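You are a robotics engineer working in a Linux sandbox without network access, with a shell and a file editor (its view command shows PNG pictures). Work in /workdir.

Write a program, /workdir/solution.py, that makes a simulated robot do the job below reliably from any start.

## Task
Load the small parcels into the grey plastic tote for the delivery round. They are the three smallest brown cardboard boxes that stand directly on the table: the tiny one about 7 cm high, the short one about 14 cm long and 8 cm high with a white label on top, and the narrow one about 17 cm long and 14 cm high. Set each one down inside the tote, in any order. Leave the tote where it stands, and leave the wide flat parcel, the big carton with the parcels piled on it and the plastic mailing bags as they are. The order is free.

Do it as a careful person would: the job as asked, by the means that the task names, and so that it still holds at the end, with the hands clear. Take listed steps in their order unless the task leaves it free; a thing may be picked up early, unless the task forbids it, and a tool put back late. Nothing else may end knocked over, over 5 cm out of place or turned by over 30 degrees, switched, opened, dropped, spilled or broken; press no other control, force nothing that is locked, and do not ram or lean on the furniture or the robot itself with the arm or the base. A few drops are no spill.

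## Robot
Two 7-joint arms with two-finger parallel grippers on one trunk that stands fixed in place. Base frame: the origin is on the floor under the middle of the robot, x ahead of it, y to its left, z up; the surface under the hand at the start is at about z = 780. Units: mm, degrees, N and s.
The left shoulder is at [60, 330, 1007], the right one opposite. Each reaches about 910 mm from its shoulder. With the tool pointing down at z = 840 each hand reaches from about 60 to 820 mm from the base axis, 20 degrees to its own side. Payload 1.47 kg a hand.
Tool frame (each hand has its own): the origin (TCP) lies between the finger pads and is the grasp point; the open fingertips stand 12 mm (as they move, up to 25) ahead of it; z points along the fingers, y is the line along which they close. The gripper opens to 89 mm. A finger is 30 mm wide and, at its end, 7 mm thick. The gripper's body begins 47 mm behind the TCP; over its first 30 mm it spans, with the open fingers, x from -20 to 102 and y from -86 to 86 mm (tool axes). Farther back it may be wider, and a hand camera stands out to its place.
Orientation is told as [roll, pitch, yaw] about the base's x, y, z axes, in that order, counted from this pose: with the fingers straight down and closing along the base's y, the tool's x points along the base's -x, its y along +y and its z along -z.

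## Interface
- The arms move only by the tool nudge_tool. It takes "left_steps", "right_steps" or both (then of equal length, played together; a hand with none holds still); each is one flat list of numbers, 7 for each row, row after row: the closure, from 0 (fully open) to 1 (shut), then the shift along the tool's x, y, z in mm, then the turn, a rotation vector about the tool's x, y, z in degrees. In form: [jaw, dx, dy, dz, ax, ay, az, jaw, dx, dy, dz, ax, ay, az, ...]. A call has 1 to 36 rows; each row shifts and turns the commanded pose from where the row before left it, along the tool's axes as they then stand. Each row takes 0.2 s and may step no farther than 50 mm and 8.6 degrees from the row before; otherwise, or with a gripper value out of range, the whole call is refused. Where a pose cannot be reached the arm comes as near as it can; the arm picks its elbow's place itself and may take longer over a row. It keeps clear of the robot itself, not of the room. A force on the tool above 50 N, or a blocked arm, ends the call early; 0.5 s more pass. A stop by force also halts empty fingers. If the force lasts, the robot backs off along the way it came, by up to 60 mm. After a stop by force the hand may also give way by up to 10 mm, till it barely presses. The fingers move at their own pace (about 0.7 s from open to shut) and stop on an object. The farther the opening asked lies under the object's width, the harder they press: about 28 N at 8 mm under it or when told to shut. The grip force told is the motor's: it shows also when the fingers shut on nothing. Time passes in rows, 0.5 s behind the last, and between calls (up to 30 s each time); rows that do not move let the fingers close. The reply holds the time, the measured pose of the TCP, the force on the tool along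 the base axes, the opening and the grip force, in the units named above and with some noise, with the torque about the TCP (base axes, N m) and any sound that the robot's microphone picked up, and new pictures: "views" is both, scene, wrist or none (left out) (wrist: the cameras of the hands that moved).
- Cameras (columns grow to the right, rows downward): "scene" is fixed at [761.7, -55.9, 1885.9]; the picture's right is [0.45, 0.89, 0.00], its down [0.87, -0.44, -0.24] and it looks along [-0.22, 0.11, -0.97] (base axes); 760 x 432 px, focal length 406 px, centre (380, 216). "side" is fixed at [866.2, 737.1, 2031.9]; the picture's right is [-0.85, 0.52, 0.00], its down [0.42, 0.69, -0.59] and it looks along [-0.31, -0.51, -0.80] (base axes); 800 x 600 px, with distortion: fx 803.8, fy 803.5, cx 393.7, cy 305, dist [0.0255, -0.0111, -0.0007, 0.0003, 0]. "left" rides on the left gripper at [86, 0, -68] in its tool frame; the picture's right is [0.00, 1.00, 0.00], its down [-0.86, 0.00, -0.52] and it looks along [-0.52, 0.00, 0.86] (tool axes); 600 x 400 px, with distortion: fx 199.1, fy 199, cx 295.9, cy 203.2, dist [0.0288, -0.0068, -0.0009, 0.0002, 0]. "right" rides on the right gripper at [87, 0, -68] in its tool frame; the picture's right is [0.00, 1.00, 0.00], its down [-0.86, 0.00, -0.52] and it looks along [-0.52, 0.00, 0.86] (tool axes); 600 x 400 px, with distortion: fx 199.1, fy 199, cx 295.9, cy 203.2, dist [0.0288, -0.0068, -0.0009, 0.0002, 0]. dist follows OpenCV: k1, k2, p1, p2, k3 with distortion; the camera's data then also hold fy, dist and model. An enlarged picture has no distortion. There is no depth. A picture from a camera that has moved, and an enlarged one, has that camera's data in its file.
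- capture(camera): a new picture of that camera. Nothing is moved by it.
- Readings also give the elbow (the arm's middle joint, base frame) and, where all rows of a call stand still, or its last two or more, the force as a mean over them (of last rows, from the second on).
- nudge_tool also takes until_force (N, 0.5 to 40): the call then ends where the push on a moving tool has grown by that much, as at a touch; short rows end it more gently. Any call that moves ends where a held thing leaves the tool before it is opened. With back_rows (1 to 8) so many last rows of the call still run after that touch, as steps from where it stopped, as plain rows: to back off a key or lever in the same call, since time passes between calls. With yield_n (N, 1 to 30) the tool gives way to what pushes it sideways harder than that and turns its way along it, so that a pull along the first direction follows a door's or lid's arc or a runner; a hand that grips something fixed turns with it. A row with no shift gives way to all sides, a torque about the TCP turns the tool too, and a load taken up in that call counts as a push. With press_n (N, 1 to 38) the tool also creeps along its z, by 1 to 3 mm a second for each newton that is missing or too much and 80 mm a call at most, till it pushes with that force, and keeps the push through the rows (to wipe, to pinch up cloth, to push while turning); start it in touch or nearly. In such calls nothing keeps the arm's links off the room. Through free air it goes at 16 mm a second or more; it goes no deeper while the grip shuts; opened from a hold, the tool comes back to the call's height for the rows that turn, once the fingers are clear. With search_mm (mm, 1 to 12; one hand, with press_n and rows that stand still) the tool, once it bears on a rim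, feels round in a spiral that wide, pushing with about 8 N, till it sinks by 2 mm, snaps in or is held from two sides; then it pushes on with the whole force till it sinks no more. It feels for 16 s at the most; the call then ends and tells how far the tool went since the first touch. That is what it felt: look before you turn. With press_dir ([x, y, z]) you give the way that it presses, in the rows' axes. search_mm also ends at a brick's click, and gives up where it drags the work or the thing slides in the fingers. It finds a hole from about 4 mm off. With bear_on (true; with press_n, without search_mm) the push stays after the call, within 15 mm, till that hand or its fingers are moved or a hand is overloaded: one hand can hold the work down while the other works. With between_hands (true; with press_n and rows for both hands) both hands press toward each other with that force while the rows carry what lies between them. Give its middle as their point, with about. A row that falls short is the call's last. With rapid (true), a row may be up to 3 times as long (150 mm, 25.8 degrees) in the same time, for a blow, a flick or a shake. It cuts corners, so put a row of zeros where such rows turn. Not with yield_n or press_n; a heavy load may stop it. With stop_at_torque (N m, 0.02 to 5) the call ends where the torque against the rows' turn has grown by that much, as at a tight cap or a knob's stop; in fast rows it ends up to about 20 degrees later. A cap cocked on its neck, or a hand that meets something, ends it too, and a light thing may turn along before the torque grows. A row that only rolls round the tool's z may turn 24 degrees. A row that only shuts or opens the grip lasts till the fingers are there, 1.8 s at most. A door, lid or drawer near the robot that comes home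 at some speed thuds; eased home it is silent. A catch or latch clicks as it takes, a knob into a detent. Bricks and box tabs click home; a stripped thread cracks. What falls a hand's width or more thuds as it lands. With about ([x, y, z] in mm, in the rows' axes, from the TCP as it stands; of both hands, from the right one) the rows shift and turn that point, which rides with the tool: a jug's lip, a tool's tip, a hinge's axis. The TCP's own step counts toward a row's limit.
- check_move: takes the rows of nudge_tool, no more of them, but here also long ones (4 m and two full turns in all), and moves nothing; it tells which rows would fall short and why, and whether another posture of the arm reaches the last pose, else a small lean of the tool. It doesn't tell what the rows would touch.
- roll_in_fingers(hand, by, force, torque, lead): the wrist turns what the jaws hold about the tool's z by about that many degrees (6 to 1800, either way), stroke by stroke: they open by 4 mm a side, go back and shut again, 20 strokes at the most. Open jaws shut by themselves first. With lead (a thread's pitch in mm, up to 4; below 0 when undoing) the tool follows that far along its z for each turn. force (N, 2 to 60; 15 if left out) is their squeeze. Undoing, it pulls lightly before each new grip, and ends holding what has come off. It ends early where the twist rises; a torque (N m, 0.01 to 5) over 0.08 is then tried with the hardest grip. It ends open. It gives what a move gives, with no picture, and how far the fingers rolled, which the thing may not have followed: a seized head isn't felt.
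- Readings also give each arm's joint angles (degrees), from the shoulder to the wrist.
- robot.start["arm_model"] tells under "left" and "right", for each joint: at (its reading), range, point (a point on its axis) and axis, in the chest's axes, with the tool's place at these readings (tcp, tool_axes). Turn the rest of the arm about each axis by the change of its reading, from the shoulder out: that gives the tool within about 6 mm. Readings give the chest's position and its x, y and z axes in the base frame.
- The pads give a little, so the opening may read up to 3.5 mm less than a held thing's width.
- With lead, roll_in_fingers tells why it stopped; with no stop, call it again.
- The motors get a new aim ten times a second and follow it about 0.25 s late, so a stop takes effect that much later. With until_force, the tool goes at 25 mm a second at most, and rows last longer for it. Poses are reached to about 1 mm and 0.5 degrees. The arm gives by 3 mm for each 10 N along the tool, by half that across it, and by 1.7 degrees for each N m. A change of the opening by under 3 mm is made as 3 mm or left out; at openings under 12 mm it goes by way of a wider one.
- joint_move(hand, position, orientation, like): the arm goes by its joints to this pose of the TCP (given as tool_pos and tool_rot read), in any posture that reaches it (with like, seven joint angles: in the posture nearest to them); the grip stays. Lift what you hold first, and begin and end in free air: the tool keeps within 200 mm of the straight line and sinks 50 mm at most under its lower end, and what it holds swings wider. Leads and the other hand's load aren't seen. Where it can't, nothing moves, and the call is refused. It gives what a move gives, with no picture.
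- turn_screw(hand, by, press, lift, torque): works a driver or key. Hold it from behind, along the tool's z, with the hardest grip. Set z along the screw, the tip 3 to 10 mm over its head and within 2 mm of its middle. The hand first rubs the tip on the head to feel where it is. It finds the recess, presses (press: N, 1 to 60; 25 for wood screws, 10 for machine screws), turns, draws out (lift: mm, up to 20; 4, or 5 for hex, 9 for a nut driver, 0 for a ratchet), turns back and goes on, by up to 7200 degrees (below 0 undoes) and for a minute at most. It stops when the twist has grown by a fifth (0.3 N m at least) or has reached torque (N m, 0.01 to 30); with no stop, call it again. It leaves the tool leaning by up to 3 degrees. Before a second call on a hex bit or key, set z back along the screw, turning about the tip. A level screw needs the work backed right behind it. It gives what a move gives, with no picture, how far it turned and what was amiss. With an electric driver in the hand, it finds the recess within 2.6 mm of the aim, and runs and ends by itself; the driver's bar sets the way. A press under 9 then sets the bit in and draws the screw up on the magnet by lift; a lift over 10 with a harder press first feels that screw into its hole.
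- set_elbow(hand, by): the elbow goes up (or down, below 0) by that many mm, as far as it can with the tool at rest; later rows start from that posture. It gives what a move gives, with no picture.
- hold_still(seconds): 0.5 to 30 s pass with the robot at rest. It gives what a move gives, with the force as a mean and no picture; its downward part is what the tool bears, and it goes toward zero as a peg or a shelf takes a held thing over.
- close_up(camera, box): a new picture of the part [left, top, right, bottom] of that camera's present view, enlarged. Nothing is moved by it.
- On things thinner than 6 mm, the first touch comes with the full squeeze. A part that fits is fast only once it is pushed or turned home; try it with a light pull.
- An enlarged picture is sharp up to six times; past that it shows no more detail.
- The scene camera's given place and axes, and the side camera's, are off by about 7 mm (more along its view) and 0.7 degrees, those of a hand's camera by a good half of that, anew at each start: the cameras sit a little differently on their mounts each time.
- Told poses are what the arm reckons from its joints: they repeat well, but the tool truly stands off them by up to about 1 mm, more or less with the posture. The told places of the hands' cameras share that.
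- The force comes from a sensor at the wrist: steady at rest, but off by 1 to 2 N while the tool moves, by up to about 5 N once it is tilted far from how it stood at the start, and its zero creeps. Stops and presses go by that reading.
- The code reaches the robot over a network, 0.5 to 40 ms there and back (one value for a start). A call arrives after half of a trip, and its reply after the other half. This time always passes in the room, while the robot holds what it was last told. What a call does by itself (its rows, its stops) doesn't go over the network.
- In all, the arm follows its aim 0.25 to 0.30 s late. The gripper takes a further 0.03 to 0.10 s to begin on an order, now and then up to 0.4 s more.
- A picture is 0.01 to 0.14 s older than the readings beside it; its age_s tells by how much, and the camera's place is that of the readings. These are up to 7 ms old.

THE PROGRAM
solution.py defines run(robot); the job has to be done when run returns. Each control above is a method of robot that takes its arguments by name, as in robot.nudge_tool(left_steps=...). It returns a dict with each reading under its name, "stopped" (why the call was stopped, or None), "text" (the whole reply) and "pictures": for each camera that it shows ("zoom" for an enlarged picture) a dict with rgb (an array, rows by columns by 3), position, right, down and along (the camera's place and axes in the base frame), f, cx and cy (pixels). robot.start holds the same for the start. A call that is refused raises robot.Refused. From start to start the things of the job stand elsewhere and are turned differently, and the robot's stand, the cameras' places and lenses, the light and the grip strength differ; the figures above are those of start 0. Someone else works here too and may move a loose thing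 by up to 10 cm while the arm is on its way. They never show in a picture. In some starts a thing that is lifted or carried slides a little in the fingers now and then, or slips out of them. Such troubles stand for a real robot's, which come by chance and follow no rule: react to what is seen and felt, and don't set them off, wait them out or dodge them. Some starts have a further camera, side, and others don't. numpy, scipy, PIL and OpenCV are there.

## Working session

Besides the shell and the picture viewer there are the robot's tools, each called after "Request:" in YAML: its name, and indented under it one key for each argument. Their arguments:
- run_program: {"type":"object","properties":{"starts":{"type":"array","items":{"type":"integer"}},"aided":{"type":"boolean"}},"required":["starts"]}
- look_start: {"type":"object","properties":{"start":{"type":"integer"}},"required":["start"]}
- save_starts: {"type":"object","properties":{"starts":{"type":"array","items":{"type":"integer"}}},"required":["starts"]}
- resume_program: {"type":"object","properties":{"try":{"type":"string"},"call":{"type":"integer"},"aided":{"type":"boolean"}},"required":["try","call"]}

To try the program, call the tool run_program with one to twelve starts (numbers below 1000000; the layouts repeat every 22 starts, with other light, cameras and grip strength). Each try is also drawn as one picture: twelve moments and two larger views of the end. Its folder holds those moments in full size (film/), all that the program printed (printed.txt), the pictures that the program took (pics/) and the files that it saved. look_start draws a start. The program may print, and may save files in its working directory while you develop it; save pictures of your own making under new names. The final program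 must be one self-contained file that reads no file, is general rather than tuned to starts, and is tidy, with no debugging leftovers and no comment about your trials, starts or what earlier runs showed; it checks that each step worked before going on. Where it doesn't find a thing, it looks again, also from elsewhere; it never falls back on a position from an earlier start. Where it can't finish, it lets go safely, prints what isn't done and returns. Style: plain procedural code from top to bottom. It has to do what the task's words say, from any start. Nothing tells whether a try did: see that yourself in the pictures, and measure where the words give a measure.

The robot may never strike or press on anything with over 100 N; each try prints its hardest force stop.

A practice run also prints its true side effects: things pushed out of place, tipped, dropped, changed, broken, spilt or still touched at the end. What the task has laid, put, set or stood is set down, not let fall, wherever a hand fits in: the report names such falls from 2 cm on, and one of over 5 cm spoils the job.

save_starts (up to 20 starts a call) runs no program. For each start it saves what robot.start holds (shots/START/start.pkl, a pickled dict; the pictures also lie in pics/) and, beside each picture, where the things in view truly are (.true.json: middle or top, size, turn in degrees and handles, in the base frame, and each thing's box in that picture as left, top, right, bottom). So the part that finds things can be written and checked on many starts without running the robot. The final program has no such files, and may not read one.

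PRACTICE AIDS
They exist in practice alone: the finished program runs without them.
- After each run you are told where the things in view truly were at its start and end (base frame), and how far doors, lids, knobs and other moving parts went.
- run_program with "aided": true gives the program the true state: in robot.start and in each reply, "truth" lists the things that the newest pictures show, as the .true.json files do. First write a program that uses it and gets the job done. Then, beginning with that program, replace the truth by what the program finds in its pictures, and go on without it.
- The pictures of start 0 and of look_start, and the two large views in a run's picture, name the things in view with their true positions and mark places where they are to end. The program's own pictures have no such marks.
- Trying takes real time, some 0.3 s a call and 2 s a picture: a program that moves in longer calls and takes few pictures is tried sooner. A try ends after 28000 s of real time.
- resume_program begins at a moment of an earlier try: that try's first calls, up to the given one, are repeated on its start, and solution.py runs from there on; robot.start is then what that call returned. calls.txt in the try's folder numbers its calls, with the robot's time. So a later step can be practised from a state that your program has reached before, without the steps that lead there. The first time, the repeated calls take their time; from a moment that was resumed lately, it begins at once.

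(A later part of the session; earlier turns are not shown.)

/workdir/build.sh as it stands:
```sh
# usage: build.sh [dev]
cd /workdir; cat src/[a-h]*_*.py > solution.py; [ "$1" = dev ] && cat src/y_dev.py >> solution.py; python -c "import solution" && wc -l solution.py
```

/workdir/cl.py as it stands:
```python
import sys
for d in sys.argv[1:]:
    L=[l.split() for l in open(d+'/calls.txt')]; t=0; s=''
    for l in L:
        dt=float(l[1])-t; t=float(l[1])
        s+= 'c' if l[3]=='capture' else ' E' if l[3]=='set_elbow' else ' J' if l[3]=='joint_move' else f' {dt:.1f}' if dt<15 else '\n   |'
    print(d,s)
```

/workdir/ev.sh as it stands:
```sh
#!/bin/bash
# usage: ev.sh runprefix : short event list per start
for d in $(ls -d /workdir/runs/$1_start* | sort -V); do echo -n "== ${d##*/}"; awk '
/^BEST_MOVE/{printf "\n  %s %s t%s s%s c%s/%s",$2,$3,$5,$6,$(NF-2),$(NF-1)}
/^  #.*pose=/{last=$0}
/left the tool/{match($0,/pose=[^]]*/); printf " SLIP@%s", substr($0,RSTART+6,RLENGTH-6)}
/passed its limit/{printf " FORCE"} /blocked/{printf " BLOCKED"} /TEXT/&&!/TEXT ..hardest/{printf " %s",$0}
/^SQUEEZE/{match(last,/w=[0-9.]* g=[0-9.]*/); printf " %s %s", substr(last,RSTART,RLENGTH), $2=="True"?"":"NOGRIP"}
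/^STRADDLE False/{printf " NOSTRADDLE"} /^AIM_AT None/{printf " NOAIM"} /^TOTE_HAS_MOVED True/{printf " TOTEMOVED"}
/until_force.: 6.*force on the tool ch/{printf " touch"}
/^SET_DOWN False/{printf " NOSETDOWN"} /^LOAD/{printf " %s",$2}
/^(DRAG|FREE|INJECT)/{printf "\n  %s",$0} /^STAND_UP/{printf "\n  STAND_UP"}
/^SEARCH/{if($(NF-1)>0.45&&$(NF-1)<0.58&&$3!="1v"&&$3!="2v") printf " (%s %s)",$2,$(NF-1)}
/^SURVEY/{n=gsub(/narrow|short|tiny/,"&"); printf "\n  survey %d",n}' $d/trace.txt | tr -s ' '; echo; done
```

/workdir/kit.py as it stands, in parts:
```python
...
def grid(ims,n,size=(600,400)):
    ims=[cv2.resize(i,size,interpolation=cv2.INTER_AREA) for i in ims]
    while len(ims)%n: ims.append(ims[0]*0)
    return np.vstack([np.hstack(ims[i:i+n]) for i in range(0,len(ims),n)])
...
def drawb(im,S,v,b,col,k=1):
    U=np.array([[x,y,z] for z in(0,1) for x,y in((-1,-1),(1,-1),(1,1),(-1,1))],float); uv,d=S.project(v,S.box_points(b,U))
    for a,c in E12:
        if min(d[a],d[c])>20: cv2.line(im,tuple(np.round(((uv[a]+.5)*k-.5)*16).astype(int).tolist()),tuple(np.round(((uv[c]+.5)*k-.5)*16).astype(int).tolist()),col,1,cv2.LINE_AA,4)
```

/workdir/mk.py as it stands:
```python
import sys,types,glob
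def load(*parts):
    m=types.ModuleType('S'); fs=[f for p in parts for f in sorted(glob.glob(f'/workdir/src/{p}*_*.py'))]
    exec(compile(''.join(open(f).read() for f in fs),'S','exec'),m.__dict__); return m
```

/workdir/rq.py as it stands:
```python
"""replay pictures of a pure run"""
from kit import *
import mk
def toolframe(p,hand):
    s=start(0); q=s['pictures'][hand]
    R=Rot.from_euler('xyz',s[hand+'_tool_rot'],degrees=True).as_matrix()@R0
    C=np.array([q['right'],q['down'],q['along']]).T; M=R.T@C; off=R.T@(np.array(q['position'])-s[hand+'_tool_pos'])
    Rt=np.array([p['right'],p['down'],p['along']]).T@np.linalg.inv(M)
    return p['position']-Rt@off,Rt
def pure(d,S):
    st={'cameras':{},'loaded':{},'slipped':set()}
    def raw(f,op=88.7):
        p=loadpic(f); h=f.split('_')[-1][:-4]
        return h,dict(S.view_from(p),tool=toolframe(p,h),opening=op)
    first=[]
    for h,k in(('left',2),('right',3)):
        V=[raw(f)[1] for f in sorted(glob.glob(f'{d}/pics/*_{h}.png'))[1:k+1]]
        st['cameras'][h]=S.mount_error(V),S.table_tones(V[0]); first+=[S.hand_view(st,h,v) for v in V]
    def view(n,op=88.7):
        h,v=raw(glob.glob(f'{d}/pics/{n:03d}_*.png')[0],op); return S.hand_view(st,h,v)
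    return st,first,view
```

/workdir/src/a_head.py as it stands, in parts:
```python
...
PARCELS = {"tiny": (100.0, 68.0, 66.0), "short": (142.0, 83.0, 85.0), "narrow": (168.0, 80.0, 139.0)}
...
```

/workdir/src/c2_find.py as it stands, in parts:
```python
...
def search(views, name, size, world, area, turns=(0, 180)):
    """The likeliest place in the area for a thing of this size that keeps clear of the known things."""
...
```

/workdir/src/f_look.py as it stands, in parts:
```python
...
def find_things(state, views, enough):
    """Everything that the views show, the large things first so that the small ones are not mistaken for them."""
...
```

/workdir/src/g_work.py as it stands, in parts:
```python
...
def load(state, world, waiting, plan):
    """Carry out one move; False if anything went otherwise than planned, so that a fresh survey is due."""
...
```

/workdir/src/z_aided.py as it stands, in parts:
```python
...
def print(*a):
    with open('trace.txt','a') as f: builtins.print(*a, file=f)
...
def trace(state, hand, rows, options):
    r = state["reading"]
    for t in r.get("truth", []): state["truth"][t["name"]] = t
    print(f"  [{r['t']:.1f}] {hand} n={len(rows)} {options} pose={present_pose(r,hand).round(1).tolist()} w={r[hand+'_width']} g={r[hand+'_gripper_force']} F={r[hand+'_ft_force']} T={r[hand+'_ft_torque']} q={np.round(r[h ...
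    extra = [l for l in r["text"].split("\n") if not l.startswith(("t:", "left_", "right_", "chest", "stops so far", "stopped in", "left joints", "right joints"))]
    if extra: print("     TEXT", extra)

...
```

Request:
run_program:
  starts: [169,170,172,173,174,175,176,177,179,180,200,193]

```text
start 169: the program ran to its end; ended at 262 s after 90 calls; force stops 0; side effects: none; picture: runs/024_start169/film.png
truly, at the start (base frame, mm): narrow parcel middle [598.0, 190.0, 849.0], turned 96.0 degrees; tote top [414.0, -250.0, 784.0], turned -90.0 degrees; short parcel middle [698.0, -10.0, 822.0], turned 109.0 degrees; tiny parcel middle [685.0, -154.0, 813.0], turned 143.0 degrees; tote box middle [414.0, -250.0, 870.0], turned -90.0 degrees
truly, at the end (base frame, mm): narrow parcel middle [451.0, -177.0, 853.0], turned 0.0 degrees; tote top [414.0, -250.0, 784.0], turned -90.0 degrees; short parcel middle [377.0, -321.0, 826.0], turned 90.0 degrees; tiny parcel middle [356.0, -165.0, 817.0], turned 180.0 degrees
All three parcels are set down in the tote.

start 170: the program ran to its end; ended at 264 s after 91 calls; force stops 0; side effects: none; picture: runs/024_start170/film.png
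truly, at the start (base frame, mm): narrow parcel middle [650.0, 77.0, 849.0], turned -152.0 degrees; tote top [363.0, -159.0, 784.0], turned 88.0 degrees; short parcel middle [673.0, -222.0, 822.0], turned -84.0 degrees; tiny parcel middle [822.0, -198.0, 813.0], turned -111.0 degrees; tote box middle [363.0, -159.0, 870.0], turned 88.0 degrees; wide flat parcel middle [776.0, -385.0, 811.0], turned -98.0 degrees
truly, at the end (base frame, mm): narrow parcel middle [405.0, -89.0, 853.0], turned 178.0 degrees; tote top [363.0, -159.0, 784.0], turned 88.0 degrees; short parcel middle [363.0, -232.0, 826.0], turned -92.0 degrees; tiny parcel middle [298.0, -73.0, 817.0], turned -2.0 degrees
All three parcels are set down in the tote.

start 172: the program ran to its end; ended at 249 s after 90 calls; force stops 0; side effects: none; picture: runs/024_start172/film.png
truly, at the start (base frame, mm): narrow parcel middle [592.0, 31.0, 849.0], turned 103.0 degrees; tote top [350.0, -300.0, 784.0], turned -90.0 degrees; short parcel middle [628.0, -100.0, 822.0], turned -105.0 degrees; tiny parcel middle [712.0, -229.0, 813.0], turned -149.0 degrees; tote box middle [350.0, -300.0, 870.0], turned -90.0 degrees; wide flat parcel middle [726.0, -385.0, 811.0], turned -98.0 degrees
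truly, at the end (base frame, mm): narrow parcel middle [386.0, -225.0, 853.0], turned -1.0 degrees; tote top [350.0, -300.0, 784.0], turned -90.0 degrees; short parcel middle [350.0, -370.0, 826.0], turned -91.0 degrees; tiny parcel middle [293.0, -237.0, 817.0], turned -180.0 degrees
All three parcels are set down in the tote.

start 173: the program ran to its end; ended at 395 s after 118 calls; force stops 0; side effects: parcel flask was dropped, not set down; narrow parcel was let fall 21 cm into its place; picture: runs/024_start173/film.png
truly, at the start (base frame, mm): narrow parcel middle [508.0, 121.0, 849.0], turned -161.0 degrees; tote top [378.0, -260.0, 784.0], turned 109.0 degrees; short parcel middle [699.0, -60.0, 822.0], turned -163.0 degrees; tiny parcel middle [822.0, -198.0, 813.0], turned -111.0 degrees; tote box middle [378.0, -260.0, 870.0], turned 109.0 degrees
truly, at the end (base frame, mm): narrow parcel middle [337.0, -234.0, 853.0], turned 121.0 degrees; tote top [378.0, -260.0, 784.0], turned 109.0 degrees; short parcel middle [365.0, -353.0, 826.0], turned 110.0 degrees; tiny parcel middle [294.0, -146.0, 817.0], turned -71.0 degrees
The narrow parcel has left the fingers; looking for it again.
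Not done: the narrow parcel is not in the tote.

start 174: the program ran to its end; ended at 256 s after 92 calls; force stops 0; side effects: none; picture: runs/024_start174/film.png
truly, at the start (base frame, mm): narrow parcel middle [655.0, 176.0, 849.0], turned -141.0 degrees; tote top [400.0, -200.0, 784.0], turned -90.0 degrees; short parcel middle [668.0, -132.0, 822.0], turned 82.0 degrees; tiny parcel middle [822.0, -98.0, 813.0], turned -111.0 degrees; tote box middle [400.0, -200.0, 870.0], turned -90.0 degrees; right elastic cord middle [426.0, 781.0, 744.0]
truly, at the end (base frame, mm): narrow parcel middle [441.0, -184.0, 853.0], turned 91.0 degrees; tote top [400.0, -200.0, 784.0], turned -90.0 degrees; short parcel middle [355.0, -281.0, 826.0], turned 90.0 degrees; tiny parcel middle [367.0, -77.0, 817.0], turned -89.0 degrees
All three parcels are set down in the tote.

start 175: the program ran to its end; ended at 416 s after 147 calls; force stops 0; side effects: none; picture: runs/024_start175/film.png
truly, at the start (base frame, mm): narrow parcel middle [501.0, 114.0, 849.0], turned -16.0 degrees; tote top [350.0, -300.0, 784.0], turned -90.0 degrees; short parcel middle [594.0, -88.0, 822.0], turned -2.0 degrees; tiny parcel middle [720.0, -93.0, 813.0], turned -60.0 degrees; tote box middle [350.0, -300.0, 870.0], turned -90.0 degrees; wide flat parcel middle [726.0, -385.0, 811.0], turned -98.0 degrees; mailing bag middle [597.0, -625.0, 795.0], turned -70.0 degrees
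truly, at the end (base frame, mm): narrow parcel middle [326.0, -382.0, 853.0], turned -90.0 degrees; tote top [350.0, -300.0, 784.0], turned -90.0 degrees; short parcel middle [385.0, -215.0, 826.0], turned -90.0 degrees; tiny parcel middle [326.0, -299.0, 817.0], turned 0.0 degrees
The short parcel has left the fingers; looking for it again.
The narrow parcel has left the fingers; looking for it again.
All three parcels are set down in the tote.

start 176: the program ran to its end; ended at 560 s after 190 calls; force stops 0; side effects: none; picture: runs/024_start176/film.png
truly, at the start (base frame, mm): narrow parcel middle [683.0, 187.0, 849.0], turned 94.0 degrees; tote top [400.0, -250.0, 784.0], turned -90.0 degrees; short parcel middle [658.0, -91.0, 822.0], turned -73.0 degrees; tiny parcel middle [822.0, -148.0, 813.0], turned -111.0 degrees; tote box middle [400.0, -250.0, 870.0], turned -90.0 degrees; right elastic cord middle [426.0, 731.0, 744.0]
truly, at the end (base frame, mm): narrow parcel middle [434.0, -239.0, 853.0], turned 90.0 degrees; tote top [400.0, -250.0, 784.0], turned -90.0 degrees; short parcel middle [413.0, -336.0, 826.0], turned -91.0 degrees; tiny parcel middle [366.0, -129.0, 817.0], turned -91.0 degrees
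The narrow parcel has left the fingers; looking for it again.
The narrow parcel has left the fingers; looking for it again.
The narrow parcel has left the fingers; looking for it again.
The narrow parcel has left the fingers; looking for it again.
All three parcels are set down in the tote.

start 177: the program ran to its end; ended at 256 s after 90 calls; force stops 0; side effects: none; picture: runs/024_start177/film.png
truly, at the start (base frame, mm): narrow parcel middle [581.0, 231.0, 849.0], turned -138.0 degrees; tote top [400.0, -200.0, 784.0], turned -90.0 degrees; short parcel middle [730.0, 10.0, 822.0], turned -101.0 degrees; tiny parcel middle [653.0, -120.0, 813.0], turned -169.0 degrees; tote box middle [400.0, -200.0, 870.0], turned -90.0 degrees; right elastic cord middle [426.0, 781.0, 744.0]; wide flat parcel middle [776.0, -285.0, 811.0], turned -98.0 degrees; mailing bag middle [647.0, -525.0, 795.0], turned -70.0 degrees
truly, at the end (base frame, mm): narrow parcel middle [438.0, -126.0, 853.0], turned -180.0 degrees; tote top [400.0, -200.0, 784.0], turned -90.0 degrees; short parcel middle [402.0, -272.0, 826.0], turned -90.0 degrees; tiny parcel middle [341.0, -140.0, 817.0], turned -179.0 degrees
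All three parcels are set down in the tote.

start 179: the program ran to its end; ended at 258 s after 91 calls; force stops 0; side effects: none; picture: runs/024_start179/film.png
truly, at the start (base frame, mm): narrow parcel middle [584.0, 130.0, 849.0], turned -76.0 degrees; tote top [400.0, -200.0, 784.0], turned -90.0 degrees; short parcel middle [647.0, -25.0, 822.0], turned 49.0 degrees; tiny parcel middle [822.0, -98.0, 813.0], turned -111.0 degrees; tote box middle [400.0, -200.0, 870.0], turned -90.0 degrees; right elastic cord middle [426.0, 781.0, 744.0]
truly, at the end (base frame, mm): narrow parcel middle [438.0, -125.0, 853.0], turned 180.0 degrees; tote top [400.0, -200.0, 784.0], turned -90.0 degrees; short parcel middle [364.0, -270.0, 826.0], turned 89.0 degrees; tiny parcel middle [329.0, -113.0, 817.0], turned 0.0 degrees
All three parcels are set down in the tote.

start 180: the program ran to its end; ended at 335 s after 120 calls; force stops 0; side effects: none; picture: runs/024_start180/film.png
truly, at the start (base frame, mm): narrow parcel middle [527.0, 175.0, 849.0], turned 163.0 degrees; tote top [376.0, -171.0, 784.0], turned 81.0 degrees; short parcel middle [758.0, 16.0, 822.0], turned -90.0 degrees; tiny parcel middle [776.0, -130.0, 813.0], turned 29.0 degrees; tote box middle [376.0, -171.0, 870.0], turned 81.0 degrees
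truly, at the end (base frame, mm): narrow parcel middle [338.0, -247.0, 853.0], turned 81.0 degrees; tote top [376.0, -171.0, 784.0], turned 81.0 degrees; short parcel middle [425.0, -92.0, 826.0], turned -99.0 degrees; tiny parcel middle [328.0, -161.0, 817.0], turned 171.0 degrees
The tiny parcel has left the fingers; looking for it again.
All three parcels are set down in the tote.

start 200: the program ran to its end; ended at 253 s after 92 calls; force stops 0; side effects: none; picture: runs/024_start200/film.png
truly, at the start (base frame, mm): narrow parcel middle [614.0, 140.0, 849.0], turned 93.0 degrees; tote top [411.0, -343.0, 784.0], turned 2.0 degrees; short parcel middle [467.0, -72.0, 822.0], turned 77.0 degrees; tiny parcel middle [822.0, -198.0, 813.0], turned -111.0 degrees; tote box middle [411.0, -343.0, 870.0], turned 2.0 degrees; mailing bag middle [647.0, -625.0, 795.0], turned -70.0 degrees; wide flat parcel middle [776.0, -385.0, 811.0], turned -98.0 degrees; right elastic cord middle [426.0, 682.0, 744.0]
truly, at the end (base frame, mm): narrow parcel middle [499.0, -375.0, 853.0], turned 92.0 degrees; tote top [411.0, -343.0, 784.0], turned 2.0 degrees; short parcel middle [340.0, -345.0, 826.0], turned 2.0 degrees; tiny parcel middle [470.0, -269.0, 817.0], turned -88.0 degrees; tote box middle [411.0, -343.0, 870.0], turned 2.0 degrees
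All three parcels are set down in the tote.

start 193: the simulator could not run this start; take another
```

```bash
cd /workdir; python cl.py runs/024_start173 runs/024_start176; ls runs/024_start173/pics | grep png | tr '\n' ' '
```

```text
runs/024_start173  7.2 5.6c 2.1c 4.6c 4.5c 3.2c 2.3c
   | 4.4 E 4.5c 5.4c 1.6 4.0 1.6 3.1 4.2cc E 10.0 4.7 1.3 2.0 2.3c 2.3 3.6 E 3.8c 5.5c 1.6 4.4 1.4 1.3 3.2 4.4cc E 9.8 4.3 1.3 2.0 2.1c 4.7 E 1.5c 5.6c 1.6 4.4 1.3 3.6 4.4cc E 3.7 2.0 1.1 1.4 3.1 3.0c 2.0c 3.6c 4.5c 3.2c 2.2c
   |c 2.6c 2.8c 3.0c
   | J 2.9c 2.1c 3.7c 4.5c 3.2c 2.3c
   |c 2.6c 2.8c 3.0c
   |
runs/024_start176  7.4 6.6c 2.1c 4.3c 4.5c 3.3c 2.2c
   | 4.2 E 4.4c 5.6c 1.7 3.9 1.9 3.4 3.7cc E 10.1 3.7 1.4 1.9 2.4c 2.3 3.8 E 3.8c 5.6c 1.7 4.3 1.4 1.4 3.1 3.6cc E 10.0 4.1 1.4 1.9 2.4c 3.2 J 3.8 E 1.6c 5.5c 1.7 4.3 1.6 2.4 1.4 2.9c 2.0c 3.7c 4.4c 3.2c 2.3c
   | 4.4 E 1.5c 5.6c 1.6 4.4 1.5 2.5 1.4 3.0c 2.0c 3.7c 4.4c 3.2c 2.3c
   | 4.4 E 1.6c 5.4c 1.6 4.2 1.6 2.3 1.4 2.9c 2.0c 3.7c 4.5c 3.2c 2.2c
   | 4.4 E 1.7c 5.6c 1.6 4.1 1.6 1.8 1.4 1.9 1.4 3.0c 2.0c 3.7c 4.5c 3.2c 2.2c
   | J 4.4 E 1.6c 5.5c 1.7 4.2 1.5 3.2 3.9cc E 10.0 4.4 1.3 2.0 2.0c 3.8c 2.1c 3.6c 4.4c 3.2c 2.3c
   |
000_left.png 000_right.png 000_scene.png 000_side.png 005_left.png 007_left.png 010_scene.png 012_right.png 015_right.png 017_right.png 024_right.png 027_right.png 035_right.png 036_scene.png 045_right.png 052_right.png 054_right.png 064_right.png 065_scene.png 074_right.png 078_right.png 081_right.png 088_right.png 089_scene.png 098_left.png 100_left.png 102_scene.png 104_right.png 106_right.png 108_right.png 111_right.png 113_right.png 115_right.png 117_right.png 122_left.png 124_left.png 126_scene.png 128_right.png 130_right.png 132_right.png 135_right.png 137_right.png 139_right.png 141_right.png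 
```

View /workdir/runs/024_start173/film.png

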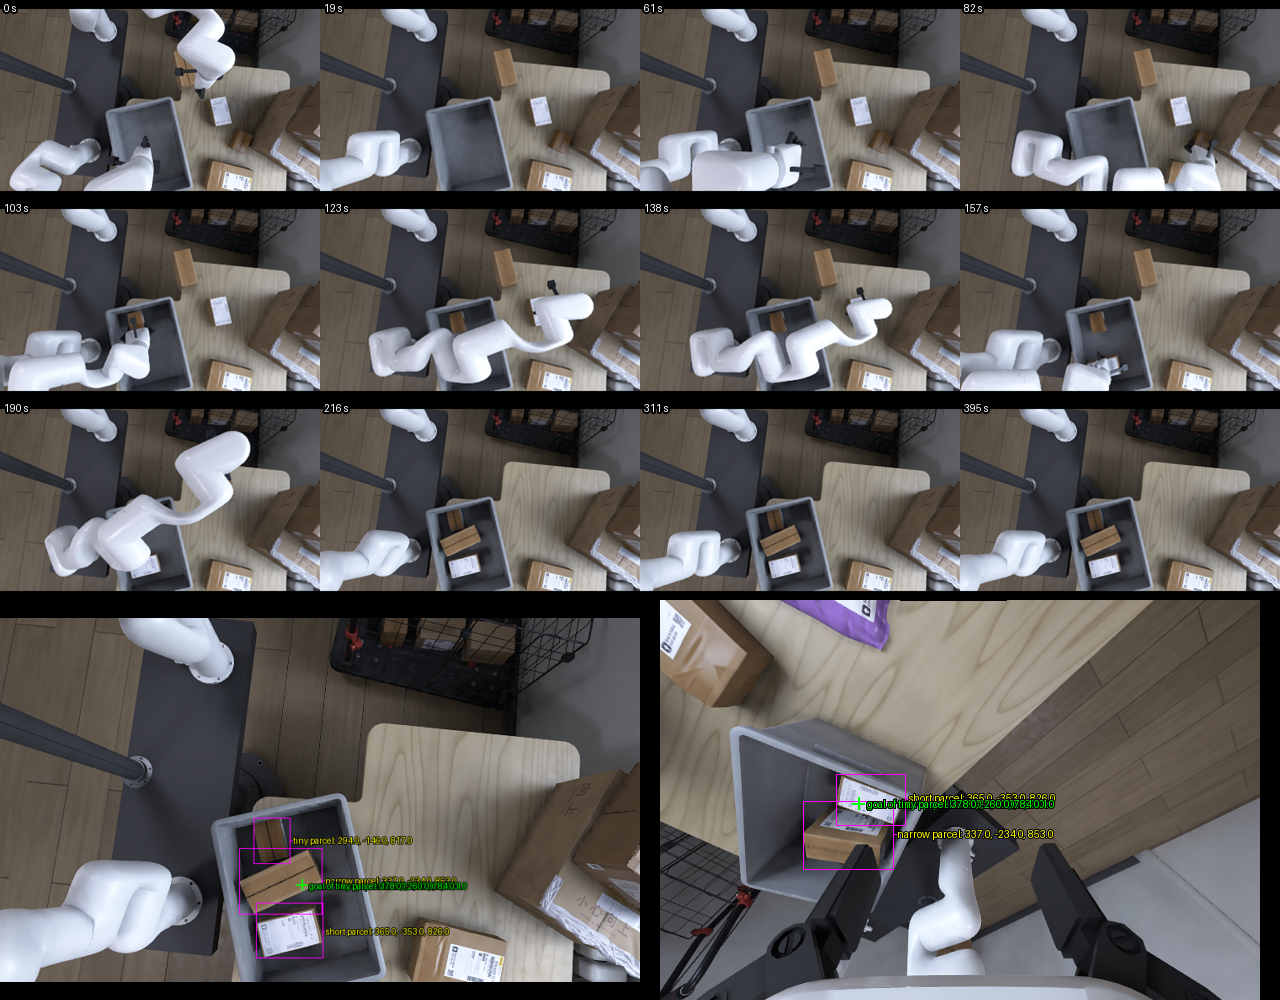

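```bash
cd /workdir && cat > c22.py <<'E'
from rq import *
S=mk.load('a','b','c','d','e','f')
d='runs/024_start173'
st,first,view=pure(d,S); print(st['cameras'])
_s=S.search
def sp(*a):
    r=_s(*a); print('   ',a[1],a[2],np.round(a[4]).tolist(),None if r[0] is None else r[0].round(0).tolist(),round(float(r[1]),2)); return r
S.search=sp
st['loaded']={'tiny':S.PARCELS['tiny'],'short':S.PARCELS['short']}; st['slipped']={'narrow'}
V=[view(n) for n in(98,100,104,106,108)]
w=S.find_things(st,V,0.5); print({k:v.round(1).tolist() for k,v in w.items()})
V2=V[-2:]+[view(n) for n in(111,113,115,117)]
w=S.find_things(st,V2,0.4); print({k:v.round(1).tolist() for k,v in w.items()})
ims=[cv2.imread(d+'/pics/088_right.png')]
for v in V+V2[2:5]:
    im=np.uint8(v['rgb'])[:,:,::-1].copy()
    for k,b in w.items(): drawb(im,S,v,b,(0,255,0))
    ims.append(im)
cv2.imwrite('v.png',grid(ims,3,(660,440)))
E
python c22.py
```

```text
{'left': (array([ 3.35, -1.75, -0.95]), array([4.8516364 , 0.05277408, 0.09684765], dtype=float32)), 'right': (array([ 1.1 , -0.75,  2.25]), array([4.784591  , 0.063206  , 0.08587913], dtype=float32))}
    tote (400.0, 300.0, 180.0) [[200.0, 1150.0], [-650.0, 450.0]] [381.0, -259.0, 780.0, 109.0, 400.0, 300.0, 180.0] 0.73
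    flat (206.0, 146.0, 62.0) [[200.0, 1150.0], [-650.0, 450.0]] [778.0, -382.0, 780.0, -8.0, 206.0, 146.0, 62.0] 0.73
    carton (329.0, 240.0, 233.0) [[200.0, 1150.0], [-650.0, 450.0]] [1052.0, -119.0, 780.0, 65.0, 329.0, 240.0, 233.0] 0.56
    short (142.0, 83.0, 85.0) [[191.0, 571.0], [-449.0, -69.0]] [364.0, -357.0, 784.0, 21.0, 142.0, 83.0, 85.0] 0.71
    tiny (100.0, 68.0, 66.0) [[191.0, 571.0], [-449.0, -69.0]] [365.0, -213.0, 784.0, 30.0, 100.0, 68.0, 66.0] 0.42
    narrow (168.0, 80.0, 139.0) [[200.0, 1150.0], [-650.0, 450.0]] [202.0, -650.0, 780.0, 90.0, 168.0, 80.0, 139.0] 0.34
    narrow (168.0, 139.0, 80.0) [[200.0, 1150.0], [-650.0, 450.0]] [371.0, 246.0, 780.0, -0.0, 168.0, 139.0, 80.0] 0.29
    narrow (139.0, 80.0, 168.0) [[200.0, 1150.0], [-650.0, 450.0]] [202.0, -627.0, 780.0, 90.0, 139.0, 80.0, 168.0] 0.32
    narrow (168.0, 80.0, 139.0) [[191.0, 571.0], [-449.0, -69.0]] [289.0, -193.0, 784.0, 51.0, 168.0, 80.0, 139.0] 0.23
    narrow (168.0, 139.0, 80.0) [[191.0, 571.0], [-449.0, -69.0]] [204.0, -408.0, 780.0, 17.0, 168.0, 139.0, 80.0] 0.17
    narrow (139.0, 80.0, 168.0) [[191.0, 571.0], [-449.0, -69.0]] [243.0, -444.0, 780.0, 119.0, 139.0, 80.0, 168.0] 0.18
{'tote': [381.1, -259.1, 780.0, 109.1, 400.0, 300.0, 180.0], 'flat': [778.4, -381.9, 780.0, -8.2, 206.0, 146.0, 62.0], 'carton': [1052.4, -119.2, 780.0, 64.5, 329.0, 240.0, 233.0], 'short': [364.1, -356.7, 784.0, 20.9, 142.0, 83.0, 85.0], 'tiny': [365.3, -212.6, 784.0, 29.9, 100.0, 68.0, 66.0]}
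    tote (400.0, 300.0, 180.0) [[200.0, 1150.0], [-650.0, 450.0]] [380.0, -259.0, 780.0, 109.0, 400.0, 300.0, 180.0] 0.81
    flat (206.0, 146.0, 62.0) [[200.0, 1150.0], [-650.0, 450.0]] [779.0, -381.0, 780.0, 172.0, 206.0, 146.0, 62.0] 0.84
    carton (329.0, 240.0, 233.0) [[200.0, 1150.0], [-650.0, 450.0]] [1052.0, -118.0, 780.0, 63.0, 329.0, 240.0, 233.0] 0.56
    short (142.0, 83.0, 85.0) [[190.0, 570.0], [-449.0, -69.0]] [368.0, -353.0, 784.0, 21.0, 142.0, 83.0, 85.0] 0.86
    tiny (100.0, 68.0, 66.0) [[190.0, 570.0], [-449.0, -69.0]] [372.0, -220.0, 784.0, 31.0, 100.0, 68.0, 66.0] 0.41
    narrow (168.0, 80.0, 139.0) [[200.0, 1150.0], [-650.0, 450.0]] [196.0, -531.0, 780.0, 90.0, 168.0, 80.0, 139.0] 0.32
    narrow (168.0, 139.0, 80.0) [[200.0, 1150.0], [-650.0, 450.0]] [442.0, 57.0, 780.0, 86.0, 168.0, 139.0, 80.0] 0.31
    narrow (139.0, 80.0, 168.0) [[200.0, 1150.0], [-650.0, 450.0]] [200.0, -517.0, 780.0, 87.0, 139.0, 80.0, 168.0] 0.34
    narrow (168.0, 80.0, 139.0) [[190.0, 570.0], [-449.0, -69.0]] [286.0, -190.0, 784.0, 90.0, 168.0, 80.0, 139.0] 0.18
    narrow (168.0, 139.0, 80.0) [[190.0, 570.0], [-449.0, -69.0]] [252.0, -159.0, 784.0, 44.0, 168.0, 139.0, 80.0] 0.16
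    narrow (139.0, 80.0, 168.0) [[190.0, 570.0], [-449.0, -69.0]] [340.0, -236.0, 784.0, 31.0, 139.0, 80.0, 168.0] -0.05
{'tote': [380.4, -258.8, 780.0, 109.0, 400.0, 300.0, 180.0], 'flat': [778.6, -380.6, 780.0, 172.3, 206.0, 146.0, 62.0], 'carton': [1052.1, -118.1, 780.0, 62.8, 329.0, 240.0, 233.0], 'short': [368.1, -352.5, 784.0, 20.7, 142.0, 83.0, 85.0], 'tiny': [372.4, -219.6, 784.0, 31.3, 100.0, 68.0, 66.0]}
```

View /workdir/v.png

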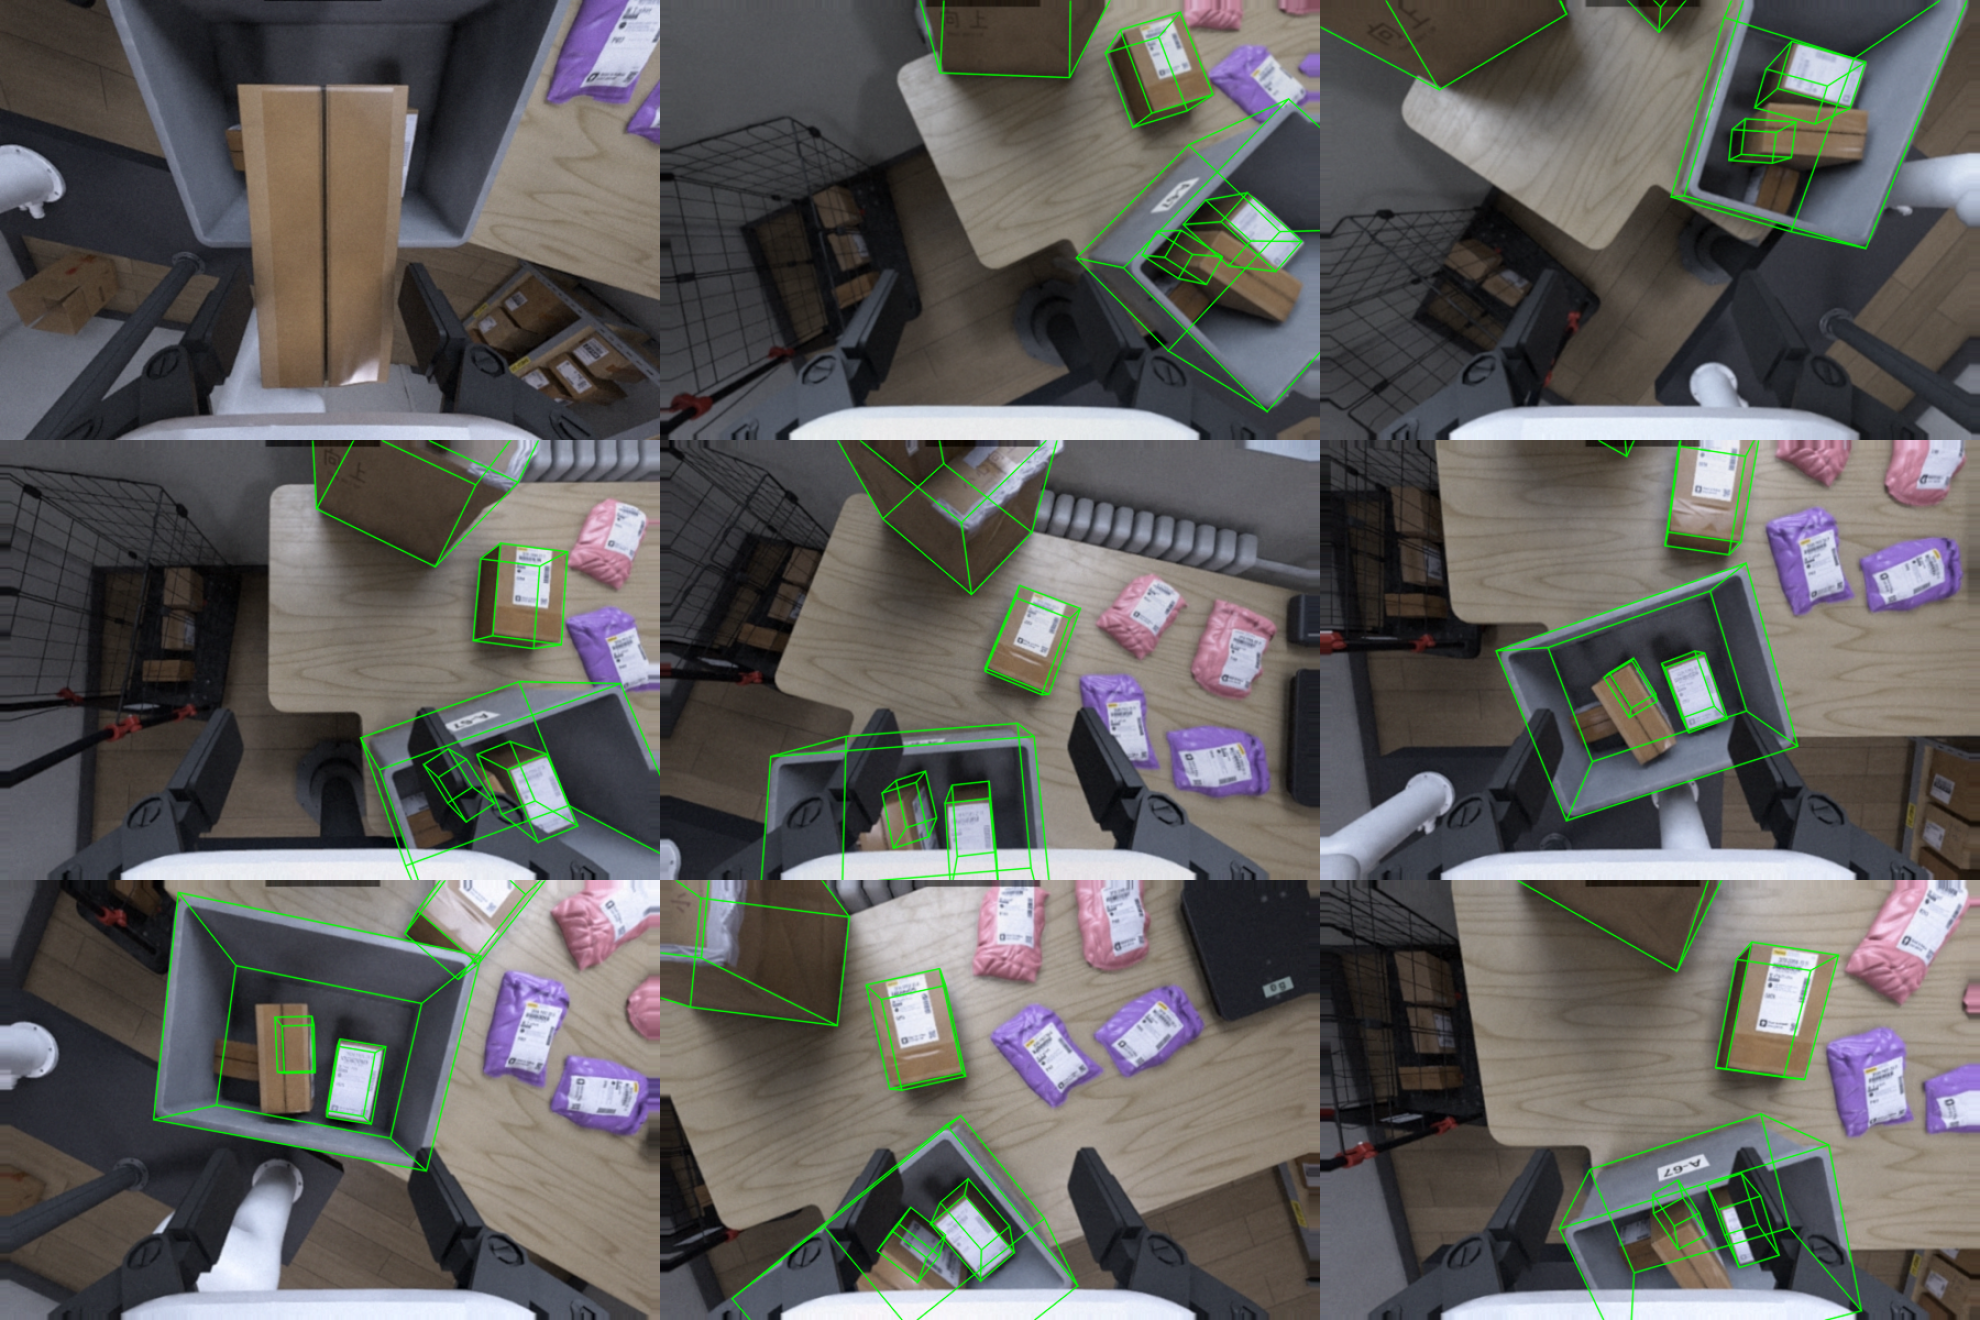

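```bash
cd /workdir && ./build.sh dev
```

```text
1221 solution.py
```

Request:
run_program:
  starts: [173,176,155]

```text
start 173: the program ran to its end; ended at 525 s after 173 calls; force stops 0; side effects: none; picture: runs/025_start173/film.png
truly, at the start (base frame, mm): narrow parcel middle [508.0, 121.0, 849.0], turned -161.0 degrees; tote top [378.0, -260.0, 784.0], turned 109.0 degrees; short parcel middle [699.0, -60.0, 822.0], turned -163.0 degrees; tiny parcel middle [822.0, -198.0, 813.0], turned -111.0 degrees; tote box middle [378.0, -260.0, 870.0], turned 109.0 degrees
truly, at the end (base frame, mm): narrow parcel middle [373.0, -198.0, 853.0], turned 109.0 degrees; tote top [378.0, -260.0, 784.0], turned 109.0 degrees; short parcel middle [376.0, -358.0, 826.0], turned -161.0 degrees; tiny parcel middle [461.0, -308.0, 834.0], turned 169.0 degrees
The tiny parcel has left the fingers; looking for it again.
The tiny parcel has left the fingers; looking for it again.
The short parcel has left the fingers; looking for it again.
All three parcels are set down in the tote.

start 176: the program ran to its end; ended at 271 s after 92 calls; force stops 0; side effects: none; picture: runs/025_start176/film.png
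truly, at the start (base frame, mm): narrow parcel middle [683.0, 187.0, 849.0], turned 94.0 degrees; tote top [400.0, -250.0, 784.0], turned -90.0 degrees; short parcel middle [658.0, -91.0, 822.0], turned -73.0 degrees; tiny parcel middle [822.0, -148.0, 813.0], turned -111.0 degrees; tote box middle [400.0, -250.0, 870.0], turned -90.0 degrees; right elastic cord middle [426.0, 731.0, 744.0]
truly, at the end (base frame, mm): narrow parcel middle [437.0, -178.0, 853.0], turned 0.0 degrees; tote top [400.0, -250.0, 784.0], turned -90.0 degrees; short parcel middle [363.0, -322.0, 826.0], turned -91.0 degrees; tiny parcel middle [326.0, -165.0, 817.0], turned 0.0 degrees
All three parcels are set down in the tote.

start 155: the program ran to its end; ended at 337 s after 117 calls; force stops 0; side effects: none; picture: runs/025_start155/film.png
truly, at the start (base frame, mm): narrow parcel middle [581.0, 231.0, 849.0], turned -138.0 degrees; tote top [400.0, -200.0, 784.0], turned -90.0 degrees; short parcel middle [730.0, 10.0, 822.0], turned -101.0 degrees; tiny parcel middle [653.0, -120.0, 813.0], turned -169.0 degrees; tote box middle [400.0, -200.0, 870.0], turned -90.0 degrees; right elastic cord middle [426.0, 781.0, 744.0]
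truly, at the end (base frame, mm): narrow parcel middle [436.0, -129.0, 853.0], turned -180.0 degrees; tote top [400.0, -200.0, 784.0], turned -90.0 degrees; short parcel middle [399.0, -273.0, 826.0], turned -90.0 degrees; tiny parcel middle [341.0, -140.0, 817.0], turned 179.0 degrees
The short parcel has left the fingers; looking for it again.
All three parcels are set down in the tote.
```

```bash
cd /workdir && ./ev.sh 025; cat > t13.py <<'E'
import glob,re,ast,numpy as np
out=[]
for d in sorted(glob.glob('runs/0[12][0-9]_start*')):
    if d[5:8] in('011','012','013','014'): continue
    try: T=open(d+'/trace.txt').read().split('\n')
    except: continue
    cur=None;rows=[]
    for l in T:
        if l.startswith('BEST_MOVE'):
            m=re.match(r'BEST_MOVE (\w+) (\w+) (\[.*?\]) (\[.*?\])',l); cur=(m[1],ast.literal_eval(m[3]),ast.literal_eval(m[4])); rows=[]
        m=re.search(r'pose=(\[.*?\]) w=([\d.]+) g=([-\d.]+)',l)
        if m: rows.append((ast.literal_eval(m[1]),float(m[2]),float(m[3]),l))
        if l.startswith('SQUEEZE'): g0=rows[-1][2]
        if l.startswith('SET_DOWN'):
            n,g,s=cur; goal=s[2]+s[6]-(31-0.35*g[1])
            first=[r for r in rows if 'until_force' in r[3] and 'force on' in r[3]]
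            z=first[0][0][2] if first else rows[-1][0][2]
            out.append((n,round(z-goal,1),round(rows[-1][0][2]-goal,1),g[1],g[2],g0,rows[-1][2],d[5:]))
for n in('tiny','short','narrow'):
    r=sorted([x for x in out if x[0]==n],key=lambda x:-x[1]); print(n,len(r),np.histogram([x[1] for x in r],[-10,3,6,10,15,20,30,50,300])[0])
    for x in r[:9]: print('   ',x[1:])
E
python t13.py
```

```text
== 025_start155
 survey 3
 tiny right t0.0, s0.0] c1.0/0 w=68.0 g=18.4 True
 short left t15.0, s0.0] c1.1/0 w=81.5 g=14.3 SLIP@731.5, 10.9, 981.7, -11.3, 14.9 False (short 0.46)
 survey 3
 short left t15.0, s0.0] c1.1/0 w=81.5 g=14.3 True
 narrow left t0.0, s0.0] c6.7/0 w=79.9 g=16.9 True
 survey 3
== 025_start173 (carton 0.49) (tiny 0.57)
 survey 3
 tiny right t35.0, s27.0] c8.8/0 w=68.2 g=18.6 SLIP@799.6, -218.8, 1084.1, 69.5, 37.8 TEXT ['heard: thud'] False (carton 0.51)
 survey 3
 tiny right t40.0, s12.2] c4.5/0 w=66.5 g=19.2 SLIP@790.6, -203.5, 1113.0, 7.4, 39.8 TEXT ['heard: thud'] False (carton 0.54)
 survey 3
 short right t0.0, s0.0] c2.1/0 w=81.5 g=12.8 SLIP@702.2, -59.8, 1049.6, -72.9, -0.9 TEXT ['heard: thud'] False (carton 0.55) (tiny 0.46)
 survey 3
 short left t30.0, s0.0] c4.1/0 w=81.5 g=12.8 True
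 tiny right t25.0, s6.1] c3.6/0 w=66.1 g=18.8 True
 narrow left t0.0, s0.0] c0.1/0 w=80.1 g=19.5 True
 survey 3
== 025_start176 (carton 0.50) (tiny 0.49) (tiny 0.49) (tiny 0.54)
 survey 3
 tiny right t30.0, s27.0] c14.2/0 w=67.8 g=16.5 True
 short right t0.0, s0.0] c0.1/0 w=81.3 g=16.8 True
 narrow left t0.0, s0.0] c2.1/0 w=80.0 g=16.5 True (carton 0.56)
 survey 3
tiny 76 [46  7  6  4  6  1  0  6]
    (188.3, 188.3, 30.0, 27.0, 18.9, 18.4, '015_start79')
    (97.9, 97.9, 30.0, 27.0, 18.9, 18.5, '015_start79')
    (69.3, 68.8, 30.0, 27.0, 18.8, 15.2, '017_start97')
    (69.3, 72.4, 30.0, 27.0, 18.8, 14.7, '017_start97')
    (69.3, 72.0, 30.0, 27.0, 18.8, 15.5, '017_start97')
    (69.3, 74.5, 30.0, 27.0, 18.8, 16.1, '017_start97')
    (26.7, 5.9, 30.0, 27.0, 19.0, 16.3, '017_start104')
    (18.9, 3.5, 30.0, 27.0, 16.6, 16.6, '017_start134')
    (17.9, 7.1, 35.0, 27.0, 17.8, 16.1, '015_start73')
short 79 [46  6  6  8  1  4  0  8]
    (66.0, 64.3, 0.0, 0.0, 10.4, 10.2, '016_start90')
    (66.0, -6.6, 0.0, 0.0, 10.4, 10.1, '016_start90')
    (65.8, 63.2, 0.0, 0.0, 10.3, 10.4, '016_start90')
    (65.8, -6.5, 0.0, 0.0, 10.3, 9.5, '016_start90')
    (65.8, 62.6, 0.0, 0.0, 10.2, 11.0, '016_start90')
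    (65.8, -7.0, 0.0, 0.0, 10.2, 10.1, '016_start90')
    (64.3, 61.4, 0.0, 0.0, 10.3, 10.9, '016_start90')
    (64.3, -8.4, 0.0, 0.0, 10.3, 10.4, '016_start90')
    (25.4, 23.3, 0.0, 0.0, 11.7, 12.0, '017_start104')
narrow 92 [48  2 11  4  4  1  0 22]
    (86.7, 86.7, 0.0, 0.0, 18.0, 17.5, '016_start90')
    (86.7, -2.6, 0.0, 0.0, 18.0, 17.6, '016_start90')
    (86.1, 86.1, 5.0, 0.0, 17.8, 18.2, '016_start90')
    (86.1, -3.2, 5.0, 0.0, 17.8, 18.2, '016_start90')
    (86.0, 86.0, 5.0, 0.0, 18.3, 18.7, '016_start90')
    (86.0, -3.4, 5.0, 0.0, 18.3, 18.2, '016_start90')
    (85.9, 85.9, 0.0, 0.0, 18.4, 18.4, '016_start90')
    (85.9, -3.2, 0.0, 0.0, 18.4, 18.0, '016_start90')
    (85.7, 85.7, 10.0, 0.0, 18.3, 18.3, '016_start90')
```

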